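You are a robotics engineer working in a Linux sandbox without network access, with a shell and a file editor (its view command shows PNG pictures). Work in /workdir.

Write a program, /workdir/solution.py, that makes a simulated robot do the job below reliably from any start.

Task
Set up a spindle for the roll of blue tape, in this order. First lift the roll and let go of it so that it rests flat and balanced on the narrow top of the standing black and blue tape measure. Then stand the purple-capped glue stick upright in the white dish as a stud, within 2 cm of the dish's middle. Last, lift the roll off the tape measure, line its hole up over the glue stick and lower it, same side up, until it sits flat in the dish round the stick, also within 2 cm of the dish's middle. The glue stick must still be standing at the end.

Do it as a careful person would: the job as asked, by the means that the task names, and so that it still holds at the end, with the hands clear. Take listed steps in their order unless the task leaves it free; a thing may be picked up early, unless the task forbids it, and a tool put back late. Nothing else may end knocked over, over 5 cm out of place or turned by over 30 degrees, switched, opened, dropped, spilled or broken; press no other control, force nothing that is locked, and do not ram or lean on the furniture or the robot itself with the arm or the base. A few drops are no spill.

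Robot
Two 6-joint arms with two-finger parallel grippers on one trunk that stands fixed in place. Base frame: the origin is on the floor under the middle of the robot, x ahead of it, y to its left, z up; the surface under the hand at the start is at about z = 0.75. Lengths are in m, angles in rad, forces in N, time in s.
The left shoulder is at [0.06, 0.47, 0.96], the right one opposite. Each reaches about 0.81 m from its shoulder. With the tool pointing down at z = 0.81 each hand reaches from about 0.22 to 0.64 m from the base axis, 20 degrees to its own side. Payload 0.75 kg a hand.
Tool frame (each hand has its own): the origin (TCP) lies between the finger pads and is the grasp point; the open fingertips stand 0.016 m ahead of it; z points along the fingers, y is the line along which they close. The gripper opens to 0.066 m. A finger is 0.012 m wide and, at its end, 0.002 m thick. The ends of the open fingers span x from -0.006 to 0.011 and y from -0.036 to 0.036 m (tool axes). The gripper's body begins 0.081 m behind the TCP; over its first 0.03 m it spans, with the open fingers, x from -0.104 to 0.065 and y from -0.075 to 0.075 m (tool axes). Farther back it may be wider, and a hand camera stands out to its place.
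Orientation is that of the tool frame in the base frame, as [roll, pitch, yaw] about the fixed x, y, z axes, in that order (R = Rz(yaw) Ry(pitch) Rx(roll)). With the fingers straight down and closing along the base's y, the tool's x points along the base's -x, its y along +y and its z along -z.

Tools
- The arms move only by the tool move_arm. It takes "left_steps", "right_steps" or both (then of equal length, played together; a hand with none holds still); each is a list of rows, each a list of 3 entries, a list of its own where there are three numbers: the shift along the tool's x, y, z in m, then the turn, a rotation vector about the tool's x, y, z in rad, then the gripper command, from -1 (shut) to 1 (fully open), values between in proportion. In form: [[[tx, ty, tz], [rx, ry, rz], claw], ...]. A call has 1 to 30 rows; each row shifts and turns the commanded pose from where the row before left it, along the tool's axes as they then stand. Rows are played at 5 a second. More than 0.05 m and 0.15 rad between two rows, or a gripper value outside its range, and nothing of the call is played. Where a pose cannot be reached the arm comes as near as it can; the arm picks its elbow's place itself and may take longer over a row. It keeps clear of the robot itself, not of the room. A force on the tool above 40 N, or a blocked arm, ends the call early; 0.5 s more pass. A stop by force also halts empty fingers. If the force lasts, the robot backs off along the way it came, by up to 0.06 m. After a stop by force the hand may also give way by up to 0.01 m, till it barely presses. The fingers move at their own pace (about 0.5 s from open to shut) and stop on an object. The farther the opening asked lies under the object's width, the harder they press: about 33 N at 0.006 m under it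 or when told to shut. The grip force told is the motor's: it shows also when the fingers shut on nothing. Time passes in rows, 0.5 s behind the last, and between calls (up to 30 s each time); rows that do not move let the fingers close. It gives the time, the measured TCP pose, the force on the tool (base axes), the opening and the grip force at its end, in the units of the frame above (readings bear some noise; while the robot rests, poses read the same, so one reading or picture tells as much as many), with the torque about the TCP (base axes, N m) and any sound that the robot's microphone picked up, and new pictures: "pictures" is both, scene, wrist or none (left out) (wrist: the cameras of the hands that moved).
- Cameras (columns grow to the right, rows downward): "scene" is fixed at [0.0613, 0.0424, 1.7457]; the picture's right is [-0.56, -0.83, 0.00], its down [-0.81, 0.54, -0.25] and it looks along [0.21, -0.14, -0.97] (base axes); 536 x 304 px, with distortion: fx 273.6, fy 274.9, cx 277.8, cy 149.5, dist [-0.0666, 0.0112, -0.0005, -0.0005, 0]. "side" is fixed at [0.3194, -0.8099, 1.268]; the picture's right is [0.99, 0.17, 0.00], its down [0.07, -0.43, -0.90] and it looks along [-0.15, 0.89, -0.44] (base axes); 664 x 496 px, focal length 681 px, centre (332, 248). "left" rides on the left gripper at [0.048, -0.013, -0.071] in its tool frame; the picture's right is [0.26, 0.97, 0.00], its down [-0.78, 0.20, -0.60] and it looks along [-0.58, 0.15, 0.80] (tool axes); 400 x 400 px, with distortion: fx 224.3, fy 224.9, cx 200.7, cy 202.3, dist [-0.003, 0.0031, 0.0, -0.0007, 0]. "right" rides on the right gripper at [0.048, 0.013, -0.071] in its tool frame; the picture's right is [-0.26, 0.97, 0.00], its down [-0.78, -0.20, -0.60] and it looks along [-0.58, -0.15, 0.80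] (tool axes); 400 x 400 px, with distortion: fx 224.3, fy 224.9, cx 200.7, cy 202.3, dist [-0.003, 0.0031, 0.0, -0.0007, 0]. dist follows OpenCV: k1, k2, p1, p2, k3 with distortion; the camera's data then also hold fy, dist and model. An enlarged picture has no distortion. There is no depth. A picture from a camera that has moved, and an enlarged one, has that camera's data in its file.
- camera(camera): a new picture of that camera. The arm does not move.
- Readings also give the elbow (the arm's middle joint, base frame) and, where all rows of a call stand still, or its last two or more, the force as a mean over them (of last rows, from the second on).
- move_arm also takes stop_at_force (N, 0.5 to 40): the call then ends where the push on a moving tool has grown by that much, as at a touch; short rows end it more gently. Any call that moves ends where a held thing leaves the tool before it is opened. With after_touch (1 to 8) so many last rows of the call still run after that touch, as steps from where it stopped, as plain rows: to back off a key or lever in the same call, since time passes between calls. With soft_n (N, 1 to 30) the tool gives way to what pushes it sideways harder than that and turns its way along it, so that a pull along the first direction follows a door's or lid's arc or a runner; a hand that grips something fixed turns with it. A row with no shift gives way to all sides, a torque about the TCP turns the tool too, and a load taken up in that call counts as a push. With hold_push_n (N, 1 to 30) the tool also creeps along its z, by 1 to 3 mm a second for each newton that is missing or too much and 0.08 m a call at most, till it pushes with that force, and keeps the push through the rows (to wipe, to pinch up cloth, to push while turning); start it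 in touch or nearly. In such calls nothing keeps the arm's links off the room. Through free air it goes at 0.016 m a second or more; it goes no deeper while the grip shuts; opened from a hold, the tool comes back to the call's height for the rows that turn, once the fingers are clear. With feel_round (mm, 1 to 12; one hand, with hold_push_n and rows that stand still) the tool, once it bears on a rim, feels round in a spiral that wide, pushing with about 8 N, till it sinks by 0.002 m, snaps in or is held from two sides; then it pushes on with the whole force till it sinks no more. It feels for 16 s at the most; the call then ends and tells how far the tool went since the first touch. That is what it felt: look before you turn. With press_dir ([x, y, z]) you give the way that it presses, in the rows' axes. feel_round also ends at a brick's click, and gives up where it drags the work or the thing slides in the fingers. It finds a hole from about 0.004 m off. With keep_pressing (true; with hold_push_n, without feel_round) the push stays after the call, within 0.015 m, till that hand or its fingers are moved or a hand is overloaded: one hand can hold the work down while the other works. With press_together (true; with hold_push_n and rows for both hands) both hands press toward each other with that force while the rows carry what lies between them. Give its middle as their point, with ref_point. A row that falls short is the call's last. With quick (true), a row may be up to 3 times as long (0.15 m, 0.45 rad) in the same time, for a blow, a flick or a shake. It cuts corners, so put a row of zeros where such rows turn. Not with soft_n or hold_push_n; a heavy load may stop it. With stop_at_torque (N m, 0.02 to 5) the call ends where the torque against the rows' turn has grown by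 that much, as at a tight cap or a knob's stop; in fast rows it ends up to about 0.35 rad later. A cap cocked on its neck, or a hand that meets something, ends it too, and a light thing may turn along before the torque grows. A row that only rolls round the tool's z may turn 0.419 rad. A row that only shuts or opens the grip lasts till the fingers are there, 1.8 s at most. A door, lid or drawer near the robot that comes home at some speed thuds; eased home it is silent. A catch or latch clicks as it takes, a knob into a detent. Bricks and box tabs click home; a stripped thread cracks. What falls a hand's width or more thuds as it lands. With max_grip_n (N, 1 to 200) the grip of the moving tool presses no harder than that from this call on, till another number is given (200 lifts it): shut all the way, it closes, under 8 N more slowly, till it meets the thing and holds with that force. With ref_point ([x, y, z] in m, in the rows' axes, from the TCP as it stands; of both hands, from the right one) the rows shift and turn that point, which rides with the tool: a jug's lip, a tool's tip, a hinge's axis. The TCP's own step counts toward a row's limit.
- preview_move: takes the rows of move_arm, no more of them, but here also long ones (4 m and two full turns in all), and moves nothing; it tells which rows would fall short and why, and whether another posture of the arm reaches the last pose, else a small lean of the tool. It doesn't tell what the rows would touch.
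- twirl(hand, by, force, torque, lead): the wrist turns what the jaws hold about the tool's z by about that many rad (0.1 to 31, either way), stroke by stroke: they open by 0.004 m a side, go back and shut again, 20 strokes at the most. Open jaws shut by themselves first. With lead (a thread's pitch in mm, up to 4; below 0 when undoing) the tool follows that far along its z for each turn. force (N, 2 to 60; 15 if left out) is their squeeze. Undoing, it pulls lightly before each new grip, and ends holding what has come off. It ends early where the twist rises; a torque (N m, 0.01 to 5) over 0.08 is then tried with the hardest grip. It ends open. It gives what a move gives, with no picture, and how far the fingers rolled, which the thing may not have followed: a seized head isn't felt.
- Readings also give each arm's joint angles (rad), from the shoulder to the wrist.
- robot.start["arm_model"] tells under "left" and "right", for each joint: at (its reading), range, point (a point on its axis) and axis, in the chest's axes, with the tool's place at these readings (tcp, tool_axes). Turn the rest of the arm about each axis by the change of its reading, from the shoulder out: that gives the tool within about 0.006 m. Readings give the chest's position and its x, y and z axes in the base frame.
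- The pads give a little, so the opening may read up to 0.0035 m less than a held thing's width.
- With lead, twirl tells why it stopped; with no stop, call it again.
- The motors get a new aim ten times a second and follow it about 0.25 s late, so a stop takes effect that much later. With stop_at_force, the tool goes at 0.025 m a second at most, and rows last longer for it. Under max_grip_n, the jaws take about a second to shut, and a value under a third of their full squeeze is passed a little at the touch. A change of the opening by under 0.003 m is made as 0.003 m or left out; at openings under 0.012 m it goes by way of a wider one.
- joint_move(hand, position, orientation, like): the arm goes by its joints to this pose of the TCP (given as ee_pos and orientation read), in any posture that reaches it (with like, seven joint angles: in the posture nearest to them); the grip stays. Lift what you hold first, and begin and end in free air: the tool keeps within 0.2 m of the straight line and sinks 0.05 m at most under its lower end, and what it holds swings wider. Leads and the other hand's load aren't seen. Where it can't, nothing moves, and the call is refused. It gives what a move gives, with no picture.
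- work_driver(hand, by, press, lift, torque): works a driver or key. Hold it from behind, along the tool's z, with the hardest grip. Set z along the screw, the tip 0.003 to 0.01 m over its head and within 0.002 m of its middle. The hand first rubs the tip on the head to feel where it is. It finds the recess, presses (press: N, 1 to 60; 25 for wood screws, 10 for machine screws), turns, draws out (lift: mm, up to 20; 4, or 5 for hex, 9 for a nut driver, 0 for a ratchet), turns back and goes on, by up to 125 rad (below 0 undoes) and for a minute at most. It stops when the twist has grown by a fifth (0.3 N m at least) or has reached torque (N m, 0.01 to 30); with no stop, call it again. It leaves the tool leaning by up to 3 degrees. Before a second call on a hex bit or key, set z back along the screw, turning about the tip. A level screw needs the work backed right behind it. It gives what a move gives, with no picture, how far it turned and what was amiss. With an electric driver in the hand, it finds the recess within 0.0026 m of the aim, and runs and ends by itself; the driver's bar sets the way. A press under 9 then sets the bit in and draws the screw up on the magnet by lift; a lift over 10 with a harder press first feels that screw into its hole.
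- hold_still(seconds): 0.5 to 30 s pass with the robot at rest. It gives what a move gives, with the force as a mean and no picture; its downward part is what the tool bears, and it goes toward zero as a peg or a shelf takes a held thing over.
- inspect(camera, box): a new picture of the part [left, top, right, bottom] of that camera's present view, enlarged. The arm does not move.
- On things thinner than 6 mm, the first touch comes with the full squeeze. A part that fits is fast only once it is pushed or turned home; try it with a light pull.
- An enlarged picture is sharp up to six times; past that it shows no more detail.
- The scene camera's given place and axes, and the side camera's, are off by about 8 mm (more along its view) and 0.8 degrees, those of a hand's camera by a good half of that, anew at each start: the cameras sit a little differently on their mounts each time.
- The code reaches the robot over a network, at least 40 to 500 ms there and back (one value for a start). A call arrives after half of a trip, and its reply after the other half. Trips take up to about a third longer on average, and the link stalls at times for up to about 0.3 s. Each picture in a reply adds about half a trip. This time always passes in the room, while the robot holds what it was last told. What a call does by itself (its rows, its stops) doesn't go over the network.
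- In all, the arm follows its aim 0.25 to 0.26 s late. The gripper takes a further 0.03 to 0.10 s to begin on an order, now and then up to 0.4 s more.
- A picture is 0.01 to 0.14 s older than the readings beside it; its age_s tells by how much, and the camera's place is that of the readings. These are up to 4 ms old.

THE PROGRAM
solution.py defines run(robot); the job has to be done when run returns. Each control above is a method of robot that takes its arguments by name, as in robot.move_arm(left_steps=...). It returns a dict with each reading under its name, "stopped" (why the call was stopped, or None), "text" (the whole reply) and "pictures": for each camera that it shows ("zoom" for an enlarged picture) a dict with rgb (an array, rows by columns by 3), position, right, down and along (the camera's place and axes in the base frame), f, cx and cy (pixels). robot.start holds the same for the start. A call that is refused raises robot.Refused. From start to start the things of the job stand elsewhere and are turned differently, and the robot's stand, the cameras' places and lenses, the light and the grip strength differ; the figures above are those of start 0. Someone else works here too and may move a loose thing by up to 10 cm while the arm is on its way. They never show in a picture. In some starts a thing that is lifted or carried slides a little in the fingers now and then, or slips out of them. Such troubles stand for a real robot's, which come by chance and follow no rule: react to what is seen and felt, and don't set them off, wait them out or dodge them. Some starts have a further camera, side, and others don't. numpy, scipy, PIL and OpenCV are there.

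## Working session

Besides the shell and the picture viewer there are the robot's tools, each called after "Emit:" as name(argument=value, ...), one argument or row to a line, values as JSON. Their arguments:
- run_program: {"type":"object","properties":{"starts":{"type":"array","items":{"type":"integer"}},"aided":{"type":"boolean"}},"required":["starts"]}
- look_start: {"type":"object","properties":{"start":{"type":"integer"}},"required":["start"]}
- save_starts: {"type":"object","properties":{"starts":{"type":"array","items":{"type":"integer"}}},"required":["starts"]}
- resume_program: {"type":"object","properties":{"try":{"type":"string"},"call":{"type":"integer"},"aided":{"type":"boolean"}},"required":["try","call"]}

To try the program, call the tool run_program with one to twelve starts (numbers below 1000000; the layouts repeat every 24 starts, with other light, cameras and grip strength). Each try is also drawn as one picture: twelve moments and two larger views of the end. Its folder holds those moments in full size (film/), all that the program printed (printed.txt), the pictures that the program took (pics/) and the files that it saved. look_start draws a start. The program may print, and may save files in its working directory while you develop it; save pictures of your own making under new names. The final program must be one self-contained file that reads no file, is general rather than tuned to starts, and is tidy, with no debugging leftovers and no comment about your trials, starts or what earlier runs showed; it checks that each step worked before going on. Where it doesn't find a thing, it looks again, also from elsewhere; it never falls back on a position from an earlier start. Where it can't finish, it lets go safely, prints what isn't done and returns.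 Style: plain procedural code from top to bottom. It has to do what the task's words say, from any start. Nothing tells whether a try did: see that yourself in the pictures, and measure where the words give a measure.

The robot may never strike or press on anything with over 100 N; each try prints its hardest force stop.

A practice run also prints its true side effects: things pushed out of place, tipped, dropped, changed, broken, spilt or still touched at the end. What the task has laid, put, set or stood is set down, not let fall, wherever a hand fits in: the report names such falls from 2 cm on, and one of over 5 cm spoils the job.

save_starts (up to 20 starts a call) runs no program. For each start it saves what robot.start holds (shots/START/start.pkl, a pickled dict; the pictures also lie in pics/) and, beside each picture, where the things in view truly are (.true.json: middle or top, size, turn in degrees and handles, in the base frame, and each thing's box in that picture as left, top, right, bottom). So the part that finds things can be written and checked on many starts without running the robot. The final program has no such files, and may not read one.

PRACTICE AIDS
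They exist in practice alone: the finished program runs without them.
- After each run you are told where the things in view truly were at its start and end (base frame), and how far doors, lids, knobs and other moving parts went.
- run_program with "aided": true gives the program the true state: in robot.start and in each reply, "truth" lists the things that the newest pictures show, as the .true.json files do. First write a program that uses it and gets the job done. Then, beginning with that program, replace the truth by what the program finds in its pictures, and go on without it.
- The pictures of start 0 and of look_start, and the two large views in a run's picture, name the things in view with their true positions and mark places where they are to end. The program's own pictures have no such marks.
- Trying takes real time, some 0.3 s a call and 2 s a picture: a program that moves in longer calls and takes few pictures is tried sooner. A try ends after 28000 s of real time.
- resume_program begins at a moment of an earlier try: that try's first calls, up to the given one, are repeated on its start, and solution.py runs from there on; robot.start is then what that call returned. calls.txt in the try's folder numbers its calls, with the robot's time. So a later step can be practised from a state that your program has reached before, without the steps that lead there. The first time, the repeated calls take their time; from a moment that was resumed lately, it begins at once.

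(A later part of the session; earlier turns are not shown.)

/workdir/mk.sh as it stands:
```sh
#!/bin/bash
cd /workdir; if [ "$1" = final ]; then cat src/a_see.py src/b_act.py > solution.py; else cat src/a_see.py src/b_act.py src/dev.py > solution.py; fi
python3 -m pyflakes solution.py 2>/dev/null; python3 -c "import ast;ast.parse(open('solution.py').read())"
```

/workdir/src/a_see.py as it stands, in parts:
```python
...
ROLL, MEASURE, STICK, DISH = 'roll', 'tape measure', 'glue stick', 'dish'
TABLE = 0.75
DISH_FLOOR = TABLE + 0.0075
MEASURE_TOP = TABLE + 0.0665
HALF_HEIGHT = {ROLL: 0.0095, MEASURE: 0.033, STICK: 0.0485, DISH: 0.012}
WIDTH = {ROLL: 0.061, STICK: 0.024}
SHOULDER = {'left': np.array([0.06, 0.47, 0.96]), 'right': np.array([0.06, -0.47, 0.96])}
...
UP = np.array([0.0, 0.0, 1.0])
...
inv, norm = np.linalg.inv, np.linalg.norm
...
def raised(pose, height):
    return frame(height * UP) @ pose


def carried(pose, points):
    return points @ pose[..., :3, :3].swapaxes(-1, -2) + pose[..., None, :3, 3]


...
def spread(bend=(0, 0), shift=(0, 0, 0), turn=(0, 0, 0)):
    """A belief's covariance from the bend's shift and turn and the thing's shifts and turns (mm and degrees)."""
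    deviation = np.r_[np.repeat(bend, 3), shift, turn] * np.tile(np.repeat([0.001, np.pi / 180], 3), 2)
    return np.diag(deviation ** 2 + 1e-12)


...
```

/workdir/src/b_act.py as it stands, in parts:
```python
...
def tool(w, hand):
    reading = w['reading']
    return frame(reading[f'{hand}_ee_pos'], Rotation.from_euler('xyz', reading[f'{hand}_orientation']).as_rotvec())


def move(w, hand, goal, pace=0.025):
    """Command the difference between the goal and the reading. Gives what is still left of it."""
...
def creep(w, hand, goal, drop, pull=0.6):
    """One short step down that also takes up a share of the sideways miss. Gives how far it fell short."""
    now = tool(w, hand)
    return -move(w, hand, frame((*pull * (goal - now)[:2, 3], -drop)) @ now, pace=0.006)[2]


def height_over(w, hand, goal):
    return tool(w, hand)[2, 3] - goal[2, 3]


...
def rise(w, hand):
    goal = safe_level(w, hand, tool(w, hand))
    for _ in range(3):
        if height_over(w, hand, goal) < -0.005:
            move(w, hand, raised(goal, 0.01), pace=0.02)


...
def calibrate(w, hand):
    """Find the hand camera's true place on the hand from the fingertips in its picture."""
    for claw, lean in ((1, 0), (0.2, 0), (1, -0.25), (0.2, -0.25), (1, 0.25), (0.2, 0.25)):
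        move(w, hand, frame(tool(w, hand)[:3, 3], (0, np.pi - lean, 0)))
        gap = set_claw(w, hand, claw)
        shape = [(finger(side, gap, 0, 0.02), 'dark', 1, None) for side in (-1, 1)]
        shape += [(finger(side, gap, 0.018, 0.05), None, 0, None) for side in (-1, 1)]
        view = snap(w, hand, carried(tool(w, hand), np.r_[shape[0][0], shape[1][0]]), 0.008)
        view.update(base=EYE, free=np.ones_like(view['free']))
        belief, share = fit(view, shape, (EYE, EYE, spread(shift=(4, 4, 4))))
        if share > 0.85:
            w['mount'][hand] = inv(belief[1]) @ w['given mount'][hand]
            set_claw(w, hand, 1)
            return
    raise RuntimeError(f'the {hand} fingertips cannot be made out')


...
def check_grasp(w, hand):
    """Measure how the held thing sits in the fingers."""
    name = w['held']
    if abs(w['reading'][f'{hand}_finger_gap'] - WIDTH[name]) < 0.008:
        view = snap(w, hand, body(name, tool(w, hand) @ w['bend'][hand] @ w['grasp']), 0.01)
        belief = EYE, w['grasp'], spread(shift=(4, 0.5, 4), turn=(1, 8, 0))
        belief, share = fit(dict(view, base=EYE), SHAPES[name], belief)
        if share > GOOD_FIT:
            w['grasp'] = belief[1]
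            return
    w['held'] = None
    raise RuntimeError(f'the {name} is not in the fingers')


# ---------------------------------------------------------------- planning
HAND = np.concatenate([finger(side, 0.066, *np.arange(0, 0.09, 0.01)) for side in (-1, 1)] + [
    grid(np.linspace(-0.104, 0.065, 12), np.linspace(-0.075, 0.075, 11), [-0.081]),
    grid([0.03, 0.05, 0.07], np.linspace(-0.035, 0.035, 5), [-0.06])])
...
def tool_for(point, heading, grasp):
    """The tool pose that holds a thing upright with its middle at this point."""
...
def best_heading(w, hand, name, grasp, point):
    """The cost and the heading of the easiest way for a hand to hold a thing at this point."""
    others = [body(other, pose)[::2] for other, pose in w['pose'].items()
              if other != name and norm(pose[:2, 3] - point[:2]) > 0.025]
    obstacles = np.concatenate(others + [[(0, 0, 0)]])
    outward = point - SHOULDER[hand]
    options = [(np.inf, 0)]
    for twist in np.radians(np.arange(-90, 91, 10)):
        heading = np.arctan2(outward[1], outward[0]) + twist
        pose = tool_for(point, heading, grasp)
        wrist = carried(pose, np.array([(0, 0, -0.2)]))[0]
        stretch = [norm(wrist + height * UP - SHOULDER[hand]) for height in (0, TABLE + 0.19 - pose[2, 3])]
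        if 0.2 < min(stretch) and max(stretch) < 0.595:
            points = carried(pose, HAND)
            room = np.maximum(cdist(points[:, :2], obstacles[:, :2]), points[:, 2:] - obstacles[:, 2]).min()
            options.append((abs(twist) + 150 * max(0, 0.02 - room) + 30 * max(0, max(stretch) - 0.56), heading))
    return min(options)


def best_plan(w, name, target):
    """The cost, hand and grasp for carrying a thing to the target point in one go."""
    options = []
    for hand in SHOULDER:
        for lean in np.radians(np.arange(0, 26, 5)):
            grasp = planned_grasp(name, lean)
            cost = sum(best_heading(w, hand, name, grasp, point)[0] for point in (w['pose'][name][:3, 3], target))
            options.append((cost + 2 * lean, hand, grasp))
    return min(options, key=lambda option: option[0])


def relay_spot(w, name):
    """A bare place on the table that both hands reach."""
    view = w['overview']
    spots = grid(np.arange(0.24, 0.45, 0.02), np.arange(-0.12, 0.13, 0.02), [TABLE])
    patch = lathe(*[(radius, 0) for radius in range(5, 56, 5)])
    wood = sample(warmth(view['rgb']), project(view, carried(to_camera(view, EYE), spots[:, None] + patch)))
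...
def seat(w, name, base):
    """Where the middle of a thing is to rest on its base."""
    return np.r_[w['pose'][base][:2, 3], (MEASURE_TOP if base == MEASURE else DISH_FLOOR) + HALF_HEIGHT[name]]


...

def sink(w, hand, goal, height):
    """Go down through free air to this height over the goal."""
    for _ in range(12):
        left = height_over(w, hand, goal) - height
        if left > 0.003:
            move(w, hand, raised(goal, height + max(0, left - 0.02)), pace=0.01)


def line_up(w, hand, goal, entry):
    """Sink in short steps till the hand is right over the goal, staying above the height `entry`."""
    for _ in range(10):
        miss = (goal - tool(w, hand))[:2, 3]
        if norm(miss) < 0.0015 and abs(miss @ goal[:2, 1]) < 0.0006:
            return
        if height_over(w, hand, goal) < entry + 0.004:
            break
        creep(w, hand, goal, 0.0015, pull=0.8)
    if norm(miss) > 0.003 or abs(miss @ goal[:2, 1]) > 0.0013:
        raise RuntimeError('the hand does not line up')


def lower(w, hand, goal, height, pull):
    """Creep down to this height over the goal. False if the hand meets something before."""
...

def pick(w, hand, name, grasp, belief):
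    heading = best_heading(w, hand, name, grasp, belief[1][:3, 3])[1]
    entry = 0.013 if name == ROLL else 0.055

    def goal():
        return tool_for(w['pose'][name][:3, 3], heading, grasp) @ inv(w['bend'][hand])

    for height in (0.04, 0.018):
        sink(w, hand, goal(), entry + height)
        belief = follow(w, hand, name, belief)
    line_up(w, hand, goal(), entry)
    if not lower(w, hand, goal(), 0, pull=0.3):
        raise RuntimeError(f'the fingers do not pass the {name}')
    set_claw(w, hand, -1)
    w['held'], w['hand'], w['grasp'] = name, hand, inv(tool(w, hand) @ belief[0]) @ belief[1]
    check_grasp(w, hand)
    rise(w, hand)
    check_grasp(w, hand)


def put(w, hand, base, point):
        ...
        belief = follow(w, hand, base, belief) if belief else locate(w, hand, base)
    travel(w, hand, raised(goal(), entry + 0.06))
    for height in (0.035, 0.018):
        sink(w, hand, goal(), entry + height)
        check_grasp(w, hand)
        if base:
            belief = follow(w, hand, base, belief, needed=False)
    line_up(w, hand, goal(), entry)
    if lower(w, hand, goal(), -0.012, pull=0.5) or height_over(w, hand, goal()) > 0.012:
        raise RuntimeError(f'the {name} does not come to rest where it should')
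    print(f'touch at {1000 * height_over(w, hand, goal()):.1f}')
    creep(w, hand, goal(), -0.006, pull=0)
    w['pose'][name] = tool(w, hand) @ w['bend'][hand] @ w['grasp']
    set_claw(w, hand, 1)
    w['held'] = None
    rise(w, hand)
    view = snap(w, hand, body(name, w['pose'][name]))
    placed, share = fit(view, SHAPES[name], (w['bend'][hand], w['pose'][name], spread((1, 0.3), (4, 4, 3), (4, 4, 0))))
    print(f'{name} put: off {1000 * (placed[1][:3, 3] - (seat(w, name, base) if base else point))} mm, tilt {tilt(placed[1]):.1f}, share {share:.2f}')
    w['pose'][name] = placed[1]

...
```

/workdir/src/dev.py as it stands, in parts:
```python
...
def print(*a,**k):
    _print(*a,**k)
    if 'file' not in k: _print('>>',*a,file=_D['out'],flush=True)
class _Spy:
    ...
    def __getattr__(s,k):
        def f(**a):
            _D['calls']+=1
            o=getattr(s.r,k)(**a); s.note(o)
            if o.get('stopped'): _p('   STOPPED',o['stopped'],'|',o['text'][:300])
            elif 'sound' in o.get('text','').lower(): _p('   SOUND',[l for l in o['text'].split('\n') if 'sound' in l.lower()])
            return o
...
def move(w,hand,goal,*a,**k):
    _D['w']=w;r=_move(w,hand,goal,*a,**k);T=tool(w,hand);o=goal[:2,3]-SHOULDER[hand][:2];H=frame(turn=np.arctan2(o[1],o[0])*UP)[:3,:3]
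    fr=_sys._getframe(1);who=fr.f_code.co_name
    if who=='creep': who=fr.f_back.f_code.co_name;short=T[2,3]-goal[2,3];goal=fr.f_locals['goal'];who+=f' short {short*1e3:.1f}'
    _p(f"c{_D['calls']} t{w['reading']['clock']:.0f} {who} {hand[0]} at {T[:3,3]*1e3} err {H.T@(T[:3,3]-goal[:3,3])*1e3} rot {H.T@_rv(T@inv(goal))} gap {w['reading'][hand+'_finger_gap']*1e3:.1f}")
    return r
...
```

```bash
cd /workdir && ls runs/008_start4 | head -5; cut -c1-200 runs/008_start4/dev.txt | sed -e 's/T\[.*//' | head -150
```

```text
calls.txt
d000.jpg
d001.jpg
d002.jpg
d003.jpg
c1 t1 calibrate l at [284.  -51.1 933.7] err [ -1.1  -0.2 -15.9] rot [-0.1  1.6 -0. ] gap 65.9
  fit0 c3 calibrate other q=0.88 pose [ 5.   1.8 -3.6] tilt 0.0 rel [ 5.   1.8 -3.6] d [ 5.   1.8 -3.6] bend [-0. -0.  0.] [ 0. -0. -0.] 
c5 t5 calibrate r at [ 304.6 -386.6 1073.8] err [ 1.6  0.1 -0.5] rot [-0.   0.1 -0. ] gap 65.9
  fit1 c7 calibrate other q=0.98 pose [4.8 0.1 1.1] tilt 0.0 rel [4.8 0.1 1.1] d [4.8 0.1 1.1] bend [-0. -0. -0.] [ 0. -0. -0.] 
c9 t14 travel l at [ 297.3  499.  1024.2] err [-2.8 -0.7 -5.8] rot [-2.8  0.2 -0.3] gap 65.9
c10 t16 travel r at [ 302.2 -501.  1030.2] err [ 2.3 -0.7  0.2] rot [ 0.1 -0.1  0.1] gap 65.9
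  fit2 c12 search roll q=0.89 pose [304.4 -78.  759.5] tilt 0.0 rel [  61.5  133.5 1001.4] d [-0.  -0.9  0.1] bend [ 0.1 -0.2  0. ] [-0.1 -0.   0. ] 
  fit3 c13 search glue stick q=0.94 pose [ 425.4 -406.3  798.5] tilt 0.0 rel [-278.9   41.2  982.6] d [-2.5  1.3  0.4] bend [ 0.7 -0.8 -0.8] [-0.  0.  0.] 
  fit4 c13 search glue stick q=0.96 pose [ 425.4 -395.4  798.5] tilt 0.0 rel [-278.1   40.9  979.2] d [-14.   -7.3  -1.2] bend [ 2.8  0.8 -0.2] [-0.3  0.4 -0. ] 
  fit5 c13 search glue stick q=0.94 pose [ 423.4 -417.3  798.5] tilt 0.0 rel [-279.7   41.4  986. ] d [ 7.3 12.3  1.4] bend [-1.1 -2.9 -1.2] [ 0.3 -0.3  0.2] 
  fit6 c14 search dish q=0.86 pose [ 303.5 -408.9  762. ] tilt 0.0 rel [-207.9  -46.4 1051.4] d [-1.5  1.1 12.6] bend [  2.4  -0.3 -10.8] [ 0.2 -0.3  0.1] 
  fit7 c14 search dish q=0.88 pose [ 320.1 -406.2  761.9] tilt 0.1 rel [-208.   -46.6 1052.3] d [  7.1 -21.7  18.5] bend [  1.4   4.2 -14.1] [-0.3 -0.6 -0.1] 
  fit8 c14 search dish q=0.85 pose [ 284.4 -400.4  762. ] tilt 0.1 rel [-208.   -46.4 1050.8] d [-26.8  16.1   8.7] bend [  7.1  -3.  -10. ] [0.6 0.5 0.3] 
  fit9 c15 search tape measure q=0.67 pose [286.5 103.9 783. ] tilt 0.0 rel [220.1 216.6 956. ] d [-0.7 -0.3 -3.1] bend [-0.1  1.   3.1] [ 0.1  0.1 -0. ] 
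  fit10 c15 search tape measure q=0.28 pose [268.6 130.9 783. ] tilt 0.0 rel [254.  218.4 959.7] d [0.7 1.  0.7] bend [-0.1 -0.  -1.1] [ 0.1 -0.   0. ] 
  fit11 c15 search tape measure q=0.38 pose [284.5 116.9 783. ] tilt 0.0 rel [226.9 222.3 959.1] d [-7.9 -0.5  1.3] bend [ 1.3  0.5 -0.2] [ 0.   0.2 -0.2] 
>> roll to tape measure by left cost 0.70 lean 20
c16 t25 travel l at [307.6 -68.9 889.3] err [-4.5  6.6 -2.8] rot [0.8 0.5 0.5] gap 65.9
  fit12 c18 search roll q=0.98 pose [304.6 -77.8 759.5] tilt 0.0 rel [ 38.4  -6.1 124.4] d [ 0.3 -0.8  0.1] bend [ 0.3  2.1 -0. ] [ 1.9 -0.5 -0.6] 
c19 t28 sink l at [302.1 -76.9 870. ] err [0.3 0.2 0.7] rot [-0.   0.7 -0.3] gap 65.9
c20 t29 sink l at [304.8 -80.4 855.9] err [4.6 1.2 5.9] rot [ 0.3 -1.  -0.2] gap 65.9
c21 t30 sink l at [301.5 -77.5 835.7] err [ 0.6 -0.6 -0.2] rot [-0.1 -0.2 -0.1] gap 65.9
c22 t31 sink l at [300.1 -76.  825.1] err [-1.3 -1.3 -0.7] rot [-0.1  0.6  0. ] gap 65.9
  fit13 c23 follow roll q=0.97 pose [303.7 -77.9 759.5] tilt 0.0 rel [18.  -0.8 62.7] d [-0.1 -1.7  0.3] bend [ 0.7  3.6 -0.3] [ 2.5 -0.4 -0.8] 
c24 t33 sink l at [300.5 -77.  805.4] err [-0.4  1.1  0.3] rot [-0.  -0.3  0.4] gap 65.9
  fit14 c25 follow roll q=0.89 pose [303.5 -78.  759.5] tilt 0.0 rel [12.2 -1.8 43.3] d [-0.2 -0.4 -0.2] bend [ 0.9  3.9 -0.1] [ 2.5 -0.4 -0.6] 
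c26 t35 line_up short -2.7 l at [298.8 -76.3 801.2] err [-1.9  0.2 28.4] rot [ 0.  -0.   0.1] gap 65.9
c27 t36 line_up short -2.0 l at [298.4 -75.7 797.7] err [-2.6  0.1 24.9] rot [0.1 0.4 0.1] gap 65.9
c28 t37 line_up short 0.1 l at [299.5 -78.6 796.3] err [ 0.5 -0.  23.5] rot [0.  0.1 0.1] gap 65.9
c29 t38 lower short 1.6 l at [299.6 -79.3 785.9] err [ 1.2 -0.2 13.1] rot [ 0.   0.1 -0. ] gap 65.9
c30 t39 lower short 1.7 l at [299.8 -80.1 782.6] err [ 2.  -0.4  9.8] rot [ 0.  -0.1  0.1] gap 65.9
c31 t40 lower short 0.6 l at [299.9 -80.4 778.2] err [ 2.3 -0.4  5.4] rot [ 0.  -0.2  0.1] gap 65.9
c32 t42 lower short 2.1 l at [300.1 -80.9 775.3] err [ 2.8 -0.4  2.5] rot [ 0.  -0.4  0.1] gap 65.9
c33 t42 lower short -0.9 l at [299.2 -79.8 771.9] err [ 1.5 -0.8 -0.9] rot [ 0.  -0.4  0.1] gap 65.9
  fit15 c35 check_grasp roll q=0.82 pose [ 2.8  0.2 11.5] tilt 159.7 rel [ 2.8  0.2 11.5] d [-0.3 -0.5 -0. ] bend [0. 0. 0.] [-0.  0.  0.] 
c36 t47 rise l at [297.6 -76.1 874. ] err [ -3.9  -0.  -33.6] rot [ 0.2  3.2 -0.3] gap 60.1
c37 t48 rise l at [298.1 -79.7 908.9] err [-0.4 -1.   1.3] rot [-0.1  0.2  0.2] gap 60.1
  fit16 c38 check_grasp roll q=0.84 pose [ 2.9  0.2 11.5] tilt 160.0 rel [ 2.9  0.2 11.5] d [ 0. -0. -0.] bend [-0.  0.  0.] [ 0.  0. -0.] 
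c39 t51 travel l at [214.3  66.7 909.3] err [1.6 2.8 9.5] rot [ 0.1 -1.4  0.3] gap 60.1
  fit17 c40 check_grasp roll q=0.82 pose [ 2.9  0.2 11.5] tilt 160.0 rel [ 2.9  0.2 11.5] d [ 0. -0.  0.] bend [-0.  0. -0.] [ 0. -0.  0.] 
  fit18 c42 search tape measure q=0.69 pose [289.6 106.3 783. ] tilt 0.0 rel [ 48.4  79.2 116.6] d [-7.9 -1.9  3.3] bend [ 2.3  4.5 -0.9] [ 2.4  0.4 -1.2] 
  fit19 c42 search tape measure q=0.74 pose [289.4 100.9 783. ] tilt 0.0 rel [ 48.3  77.7 114.9] d [ 5.1  2.1 -3.5] bend [-0.2  3.2  1.9] [ 2.6  0.  -0.2] 
  fit20 c42 search tape measure q=0.21 pose [259.5 122.3 783. ] tilt 0.0 rel [ 76.2  57.1 105.7] d [-0.6 -0.4  0.5] bend [ 1.   4.  -0.4] [ 2.5 -0.4 -0.6] 
c43 t55 travel l at [346.  147.2 909.2] err [-1.3 -3.8  7.8] rot [-0.7 -1.6 -0.7] gap 60.1
  fit21 c44 check_grasp roll q=0.88 pose [ 2.9  0.2 11.5] tilt 160.0 rel [ 2.9  0.2 11.5] d [-0.  0.  0.] bend [ 0. -0. -0.] [ 0.  0. -0.] 
  fit22 c45 follow tape measure q=0.75 pose [285.6 101.8 783. ] tilt 0.1 rel [ 57.2 -74.1 113.7] d [ 7.4  2.  -1.1] bend [-1.9 -0.1  1. ] [ 2.2 -0.1 -2. ] 
c46 t58 travel l at [286.3 104.9 903.8] err [1.1 2.3 3.7] rot [-0.3 -0.3  0.6] gap 60.1
c47 t59 sink l at [284.8 101.6 885. ] err [ 3.1 -0.7  1.2] rot [ 0.2  0.1 -0. ] gap 60.1
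c48 t60 sink l at [282.9 103.7 875. ] err [ 0.3 -1.2 -0.1] rot [ 0.1  0.1 -0.2] gap 60.1
  fit23 c49 check_grasp roll q=0.85 pose [ 2.9  0.2 11.5] tilt 160.0 rel [ 2.9  0.2 11.5] d [ 0. -0.  0.] bend [-0.  0. -0.] [-0. -0.  0.] 
  fit24 c50 follow tape measure q=0.84 pose [284.8 102.4 783. ] tilt 0.1 rel [29.4 -0.1 85.1] d [-0.7 -0.5 -1.1] bend [-0.4 -0.3  1.8] [ 2.  -0.1 -2.2] 
c51 t63 sink l at [284.  103.2 858.7] err [ 1.1 -0.3 -0.6] rot [-0.1 -0.2 -0. ] gap 60.1
  fit25 c52 check_grasp roll q=0.84 pose [ 2.9  0.2 11.5] tilt 160.0 rel [ 2.9  0.2 11.5] d [-0.  0.  0.] bend [ 0. -0. -0.] [0. 0. 0.] 
  fit26 c53 follow tape measure q=0.91 pose [284.5 102.7 783. ] tilt 0.1 rel [24.9 -0.6 68.4] d [ 0.2 -0.4 -0.5] bend [-0.5 -0.2  2.3] [ 1.7  0.2 -2.3] 
c54 t65 line_up short -0.9 l at [282.8 104.8 856.3] err [-0.2 -0.3 16.5] rot [ 0.1  0.3 -0. ] gap 60.1
c55 t66 lower short 2.3 l at [282.4 105.7 846.6] err [-1.1 -0.1  6.8] rot [ 0.2  0.1 -0. ] gap 60.1
c56 t67 lower short -0.2 l at [282.7 105.7 841.4] err [-1.   0.1  1.6] rot [ 0.2 -0.  -0. ] gap 60.1
c57 t68 lower short 2.4 l at [283.4 104.5 838.8] err [ 0.4  0.1 -1. ] rot [ 0.1 -0.3 -0. ] gap 60.1
c58 t69 lower short 4.5 l at [284.2 102.5 838.3] err [ 2.5 -0.3 -1.5] rot [-0.  -0.9  0.2] gap 60.1
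>> touch at -1.5
c59 t71 put short -5.9 l at [284.2 102.7 838.4] err [ 2.4 -0.2 -1.4] rot [-0.  -0.7  0.2] gap 60.1
c61 t74 rise l at [280.4 112.2 886.2] err [ -7.9   0.9 -17.4] rot [ 0.2  2.2 -0.1] gap 65.9
c62 t75 rise l at [285.  103.9 903.6] err [1.6 0.4 0. ] rot [-0.   0.  -0.1] gap 65.9
  fit27 c63 put roll q=0.89 pose [288.5 102.  824. ] tilt 6.5 rel [24.3  1.7 74. ] d [0.1 3.5 0.7] bend [-0.6 -0.4  2.2] [ 1.7  0.2 -2.3] 
>> roll put: off [ 4.  -0.6 -2. ] mm, tilt 6.5, share 0.89
>> glue stick to dish by right cost 0.00 lean 0
c64 t80 travel l at [ 293.8  497.9 1031.1] err [-6.4 -1.3  1.1] rot [-2.7 -0.5  0.2] gap 65.9
c65 t82 travel r at [ 421.5 -394.2  922.3] err [-4.6  1.9  3.8] rot [ 0.2  0.4 -0.2] gap 65.9
  fit28 c67 search glue stick q=0.86 pose [ 430.2 -405.1  798.5] tilt 0.0 rel [ -5.6 -16.6 123.1] d [ 1.5 -2.5 -0.5] bend [-0.7 -0.3  0.1] [-1.6  0.1  0. ] 
  fit29 c67 search glue stick q=0.86 pose [ 422.4 -401.3  798.5] tilt 0.0 rel [ -5.6 -16.7 122.3] d [-14.3 -15.   -1.4] bend [5.  4.2 0.8] [-1.9  0.7  0.1] 
  fit30 c67 search glue stick q=0.78 pose [ 435.6 -410.2  798.5] tilt 0.0 rel [ -5.7 -16.5 124.1] d [10.8 11.8  0.5] bend [-4.  -5.5 -0.7] [-1.1 -0.3 -0.1] 
c68 t85 sink r at [ 434.2 -401.5  906.6] err [4.3 2.5 3. ] rot [-0.  -0.5  0.7] gap 65.9
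  fit31 c69 follow glue stick q=0.87 pose [ 429.5 -404.9  798.5] tilt 0.0 rel [  6.9  -2.2 107.1] d [ 0.5 -0.3 -0.4] bend [-1.  -0.1  0.6] [-1.7  0.4  0.7] 
c70 t87 sink r at [ 431.8 -404.6  887.5] err [ 2.4 -0.3  0.9] rot [-0.  -0.8 -0.5] gap 65.9
c71 t88 sink r at [ 430.1 -406.2  881.4] err [ 0.4 -1.6 -0.7] rot [-0.4  0.2 -0.3] gap 65.9
  fit32 c72 follow glue stick q=0.89 pose [ 429.5 -404.7  798.5] tilt 0.0 rel [ 0.8  2.2 82.1] d [-0.2  0.1 -0.2] bend [-0.8 -0.2  0.8] [-1.8  0.3  0.7] 
c73 t89 line_up short -0.7 r at [ 428.9 -405.4  879.2] err [-0.9 -0.8 69.9] rot [-0.3  0.5 -0.1] gap 65.9
c74 t90 line_up short 0.8 r at [ 429.  -404.8  878.5] err [-0.7 -0.2 69.2] rot [-0.3  0.4  0. ] gap 65.9
c75 t92 lower short -0.5 r at [ 430.6 -403.9  866. ] err [ 1.   0.4 56.7] rot [-0.3  0.4  0. ] gap 65.9
c76 t93 lower short 0.4 r at [ 431.2 -404.   854.4] err [ 1.6  0.2 45.1] rot [-0.3  0.4  0.1] gap 65.9
c77 t95 lower short 0.4 r at [ 430.6 -404.   842.8] err [ 1.   0.3 33.5] rot [-0.3  0.4  0.1] gap 65.9
c78 t96 lower short 0.6 r at [ 429.6 -404.3  831.4] err [-0.   0.2 22.1] rot [-0.3  0.4  0. ] gap 65.9
c79 t98 lower short -0.6 r at [ 429.7 -404.5  818.8] err [ 0.  -0.   9.5] rot [-0.3  0.4  0.1] gap 65.9
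c80 t99 lower short -0.2 r at [ 430.3 -404.3  813.6] err [0.7 0.1 4.3] rot [-0.3  0.4  0.1] gap 65.9
c81 t100 lower short 0.2 r at [ 429.7 -404.4  809.5] err [0.1 0.1 0.2] rot [-0.3  0.4  0.3] gap 65.9
  fit33 c83 check_grasp glue stick q=0.94 pose [-0.3  0.1  9.4] tilt 178.5 rel [-0.3  0.1  9.4] d [-0.8 -0.3  0.5] bend [ 0.  0. -0.] [0. 0. 0.] 
c84 t104 rise r at [ 424.1 -407.3  925.4] err [ -5.5  -1.5 -17.8] rot [-0.   2.3 -0. ] gap 23.0
c85 t105 rise r at [ 429.7 -405.3  944.3] err [ 0.3 -0.5  1.1] rot [-0.   0.2 -0.1] gap 23.0
  fit34 c86 check_grasp glue stick q=0.92 pose [-0.   0.1 10.4] tilt 179.2 rel [-0.   0.1 10.4] d [0.2 0.  1. ] bend [-0. -0. -0.] [-0. -0. -0.] 
c87 t108 travel r at [ 328.1 -430.9  940.8] err [3.9 4.2 6.5] rot [ 0.1 -1.3  0.2] gap 23.0
  fit35 c88 check_grasp glue stick q=0.85 pose [ 0.1  0.  10.5] tilt 179.4 rel [ 0.1  0.  10.5] d [ 0.2 -0.   0.1] bend [-0.  0. -0.] [-0. -0. -0.] 
  fit36 c90 search dish q=0.74 pose [ 306.6 -402.2  762. ] tilt 0.0 rel [ 19.   34.1 179.9] d [-0.1  1.7  2.5] bend [-1.  -0.7 -1.7] [-1.7  0.5  0.7] 
  fit37 c90 search dish q=0.72 pose [ 312.3 -401.1  762. ] tilt 0.0 rel [ 18.9  34.1 179.6] d [15.1  0.7  2. ] bend [-4.4 -0.5 -1.5] [-1.8 -0.2  0.9] 
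  fit38 c90 search dish q=0.70 pose [ 311.1 -406.5  762. ] tilt 0.0 rel [ 18.9  34.1 179.8] d [10.1 15.2  2.2] bend [-3.2 -3.8 -1.9] [-1.2  0.   0.7] 
c91 t111 travel r at [ 295.5 -379.   934.9] err [-2.5 -3.6  0.5] rot [-0.1  0.3 -0.7] gap 23.0
  fit39 c92 check_grasp glue stick q=0.86 pose [ 0.1  0.  10.4] tilt 179.4 rel [ 0.1  0.  10.4] d [-0.  -0.  -0.1] bend [0. 0. 0.] [-0.  0.  0.] 
  fit40 c93 follow dish q=0.72 pose [ 307.9 -398.4  762. ] tilt 0.0 rel [ -4.3 -23.5 173.1] d [-2.  -0.6 -1.6] bend [-1.2  1.  -0.4] [-2.4  0.4  1.3] 
c94 t113 travel r at [ 302.8 -397.9  934.6] err [-3.7  2.8  0.2] rot [-0.1 -0.4  1. ] gap 23.0
c95 t114 sink r at [ 313.  -398.4  920. ] err [ 6.  -0.4  5.4] rot [ 0.2 -1.3 -0.2] gap 23.0
c96 t116 sink r at [ 308.9 -400.2  901.2] err [ 1.5 -1.   1.2] rot [-0.   0.1 -0.4] gap 23.0
c97 t117 sink r at [ 307.1 -400.5  882.6] err [-0.3 -0.8  1.4] rot [ 0.1  0.1 -0.3] gap 23.0
c98 t118 sink r at [ 307.  -399.3  862.2] err [-0.   0.3 -0.4] rot [0.1 0.1 0. ] gap 23.0
c99 t120 sink r at [ 308.3 -399.3  853. ] err [ 1.2 -0.  -0.1] rot [-0.3  0.   0.3] gap 23.0
  fit41 c100 check_grasp glue stick q=0.98 pose [ 0.2  0.  13. ] tilt 179.5 rel [ 0.2  0.  13. ] d [ 0.1 -0.   2.5] bend [-0.  0. -0.] [-0. -0. -0.] 
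  fit42 c101 follow dish q=0.78 pose [ 308.2 -398.4  762. ] tilt 0.1 rel [ 0.4  1.7 89.2] d [-0.1  0.4 -1.1] bend [-1.5  0.9  0.8] [-2.2  0.5  1.3] 
c102 t122 sink r at [ 306.9 -399.5  839.6] err [-0.1  0.1 -0.1] rot [-0.2  0.1  0.1] gap 23.0
  fit43 c103 check_grasp glue stick q=0.98 pose [ 0.3 -0.  12.9] tilt 179.4 rel [ 0.3 -0.  12.9] d [ 0.1 -0.  -0. ] bend [-0.  0.  0.] [-0. -0. -0.] 
  fit44 c104 follow dish q=0.90 pose [ 308.6 -398.9  762. ] tilt 0.1 rel [-0.3  0.7 76.7] d [-0.2  0.2  0.1] bend [-1.6  0.9  0.7] [-1.8  0.5  1.3] 
c105 t124 lower short 0.6 r at [ 308.2 -399.6  828.2] err [0.8 0.1 8.6] rot [-0.4  0.3 -0. ] gap 23.0
c106 t126 lower short 3.0 r at [ 309.8 -399.7  819.2] err [ 2.3 -0.5 -0.4] rot [-0.5 -0.4  0.1] gap 23.0
c107 t127 lower short 3.8 r at [ 311.7 -399.1  818. ] err [ 4.3 -0.4 -1.6] rot [-0.5 -1.4 -0. ] gap 23.0
   STOPPED stopped in row 1 (right hand): the force on the tool passed its limit at 40 N (the readings are from after the stop); the commanded pose is now the measured one | clock: 128.5
left_ee_pos: [0.2953, 0.5008, 1.0315]
left_orientation: [-3.099, 0.012, -3.135]
left_wrist_force: [-1.4, -0.8, 0.1]
left_torque: [-0.04, -0.01, 0.02]
left_finger_gap: 0.0659
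left_grasp_force: 0.0
left_joint angles: [-0.168, -0.401, 0.0, 2.066, 0.044, 1.471, -0.166]
left_elbow: [-0.0019,
c108 t128 lower short 4.1 r at [ 312.1 -398.5  817.1] err [ 4.8  0.1 -2.5] rot [-0.3 -2.1  0.1] gap 23.0
>> touch at -2.5
c109 t130 put short -5.0 r at [ 309.1 -399.7  818.1] err [ 1.6 -0.3 -1.5] rot [-0.4 -1.2  0.1] gap 23.0
c111 t133 rise r at [ 308.3 -401.1  899. ] err [-1.2 -1.1 -3.8] rot [-0.1  0.4 -0.1] gap 65.9
  fit45 c112 put glue stick q=0.90 pose [ 307.8 -400.9  806.1] tilt 0.3 rel [ 4.1  0.6 92.3] d [ 3.4 -1.7 -1.8] bend [-1.7  1.   0.8] [-1.8  0.4  1.3] 
>> glue stick put: off [-0.8 -2.1  0.1] mm, tilt 0.3, share 0.90
>> roll to glue stick by right cost 1.38 lean 15
c113 t139 travel r at [291.4 100.5 954.9] err [ 1.3 -3.3  7.5] rot [-1.4 -0.  -0.4] gap 65.9
  fit46 c115 search roll q=0.93 pose [287.  111.7 824. ] tilt 6.5 rel [ 27.2   5.6 129. ] d [ 1.3 -0.9  0.7] bend [-1.8  1.  -0.3] [-1.8  0.   1.4] 
  fit47 c115 search roll q=0.26 pose [301.8 119.9 759.5] tilt 0.0 rel [ 29.2  -4.6 192.7] d [ 0.8 -0.2 -1.5] bend [-1.6  1.1  2. ] [-1.5  0.5  1.3] 
  fit48 c115 search roll q=0.24 pose [298.4 127.2 759.5] tilt 0.0 rel [ 29.8  -4.3 193. ] d [ 17.8 -13.6  -5.6] bend [-5.8  3.8  2.7] [-2.4  0.   1.4] 
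c116 t142 sink r at [286.3 105.6 943.5] err [-3.8 -4.3  8.6] rot [ 0.4 -0.4 33.9] gap 65.9
c117 t144 sink r at [281.3 100.  926. ] err [-10.8  -1.6   2.5] rot [-0.  -0.1 18.7] gap 65.9
c118 t145 sink r at [281.6 100.8 929.8] err [-9.9 -1.6 23.8] rot [-0.1 -1.  16.7] gap 65.9
c119 t146 sink r at [281.3  99.2 914.9] err [-11.5  -1.9   5.1] rot [ 0.   0.2 15.4] gap 65.9
c120 t147 sink r at [281.4  99.4 922.7] err [-11.3  -1.9  27.8] rot [ 0.  -0.6 14.6] gap 65.9
c121 t148 sink r at [281.5  99.5 917.8] err [-11.2  -2.   15.1] rot [ 0.1 -0.6 13.6] gap 65.9
c122 t149 sink r at [281.   98.4 915.4] err [-12.4  -1.9  17.6] rot [ 0.2 -0.4 12.3] gap 65.9
c123 t150 sink r at [280.9  98.7 921.4] err [-12.1  -1.7  26. ] rot [-0.1 -1.  11.3] gap 65.9
c124 t151 sink r at [280.8  99.3 920.4] err [-11.6  -1.4  19. ] rot [ 0.  -1.3 10.8] gap 65.9
c125 t152 sink r at [280.2  98.1 919.1] err [-13.   -1.3  18.7] rot [-0.  -0.8 10.5] gap 65.9
c126 t153 sink r at [280.2  98.7 915.8] err [-12.4  -1.1  16.7] rot [ 0.2 -0.9  9.6] gap 65.9
c127 t154 sink r at [280.3  97.9 916.6] err [-13.1  -1.5  20.8] rot [ 0.1 -0.9  9.3] gap 65.9
  fit49 c128 follow roll q=0.91 pose [290.8 107.2 824. ] tilt 4.9 rel [11.6  9.2 92. ] d [-6.  -0.9  0. ] bend [ 0.5 -0.2  0.3] [-0.   0.4  1. ] 
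c129 t156 sink r at [280.1  98.2 914.4] err [-12.1   5.5  17.8] rot [-0.2  0.7  8.5] gap 65.9
c130 t157 sink r at [280.9  98.4 912.7] err [-11.6   4.8  18.3] rot [-0.3  0.6  7.8] gap 65.9
c131 t158 sink r at [280.5  98.  910.5] err [-12.1   5.   17.8] rot [-0.2  0.7  6.9] gap 65.9
c132 t159 sink r at [280.7  98.3 909.1] err [-11.7   5.   18.6] rot [-0.1  0.5  6.2] gap 65.9
c133 t160 sink r at [281.3 100.2 906.1] err [-9.8  5.1 17. ] rot [-0.  -0.   5.4] gap 65.9
c134 t161 sink r at [281.9  99.8 904.7] err [-9.9  4.4 18.6] rot [-0.1 -0.1  4.7] gap 65.9
```

```bash
cd /workdir && python3 - <<'EOF'
s=open('src/b_act.py').read()
s=s.replace("spread(shift=(4, 4, 4))))\n        if share > 0.85","spread(shift=(10, 10, 10))))\n        if share > 0.85")
old=s[s.index("    options = [(np.inf, 0)]"):s.index("def best_plan")]
new='''    options = []
    for twist in np.radians(np.arange(-90, 91, 10)):
        heading = np.arctan2(outward[1], outward[0]) + twist
        pose = tool_for(point, heading, grasp)
        wrist = carried(pose, np.array([(0, 0, -0.2)]))[0]
        stretch = [norm(wrist + height * UP - SHOULDER[hand]) for height in (0, TABLE + 0.19 - pose[2, 3])]
        strain = np.interp(stretch, (0, 0.2, 0.22, 0.55, 0.58, 2), (40, 1, 0, 0, 0.9, 300)).max()
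        points = carried(pose, HAND)
        room = np.maximum(cdist(points[:, :2], obstacles[:, :2]), points[:, 2:] - obstacles[:, 2]).min()
        options.append((abs(twist) + strain + 150 * max(0, 0.02 - room), heading))
    return min(options)


'''
s=s.replace(old,new)
old=s[s.index("def sink("):s.index("def line_up")]
new='''def sink(w, hand, goal, height):
    """Go down through free air to this height over the goal."""
    for _ in range(12):
        left = height_over(w, hand, goal) - height
        if left < 0.003:
            return
        if norm(move(w, hand, raised(goal, height + max(0, left - 0.02)), pace=0.01)) > 0.025:
            break
    raise RuntimeError(f'the {hand} arm does not get where it should')


'''
s=s.replace(old,new)
old=s[s.index("def pick("):s.index("def pick(")]
new='''def touch_down(w, hand, goal):
    """Lower the load till it bears on something, and take the pressure off again. False if it does not."""
    if lower(w, hand, goal, 0.004, pull=0.5):
        for _ in range(8):
            short = creep(w, hand, goal, 0.003, pull=0.3)
            if short > 0.0017 and height_over(w, hand, goal) < 0.002:
                break
        else:
            return False
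    creep(w, hand, goal, -0.003, pull=0)
    return height_over(w, hand, goal) < 0.008


def back_out(w, hand, height):
    """Rise by this much in short steps, keeping to the upright line."""
    goal = raised(tool(w, hand), height)
    for _ in range(30):
        left = -height_over(w, hand, goal)
        if left < 0.001:
            break
        creep(w, hand, goal, -0.005 if left > height - 0.01 else -0.01, pull=1)


'''
s=s.replace("def pick(",new+"def pick(")
old=s[s.index("    if lower(w, hand, goal(), -0.012"):s.index("    w['pose'][name] = tool(w, hand) @ w['bend'][hand] @ w['grasp']")]
new='''    if not touch_down(w, hand, goal()):
        raise RuntimeError(f'the {name} does not come to rest where it should')
    print(f'touch at {1000 * height_over(w, hand, goal()):.1f}')
'''
s=s.replace(old,new)
s=s.replace("""    w['held'] = None
    rise(w, hand)
    view = snap""","""    w['held'] = None
    back_out(w, hand, 0.018)
    rise(w, hand)
    view = snap""")
s=s.replace("""    return np.r_[w['pose'][base][:2, 3], (MEASURE_TOP if base == MEASURE else DISH_FLOOR) + HALF_HEIGHT[name]]""",
"""    pose = w['pose'][base]
    if base == MEASURE:
        return np.r_[pose[:2, 3] + SEAT_OFFSET * pose[:2, 0], MEASURE_TOP + HALF_HEIGHT[name]]
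    return np.r_[pose[:2, 3], DISH_FLOOR + HALF_HEIGHT[name]]""")
open('src/b_act.py','w').write(s)
s=open('src/a_see.py').read()
s=s.replace("HALF_HEIGHT = {","SEAT_OFFSET = 0.003\nHALF_HEIGHT = {",1)
open('src/a_see.py','w').write(s)
s=open('src/dev.py').read()
s=s.replace("""gap {w['reading'][hand+'_finger_gap']*1e3:.1f}")""","""gap {w['reading'][hand+'_finger_gap']*1e3:.1f} F {H.T@w['reading'][hand+'_wrist_force']}")""")
s=s.replace("o['text'][:300])","o['text'][:200].replace('\\n',' '))")
open('src/dev.py','w').write(s)
EOF
./mk.sh
```

```text
(no output)
```

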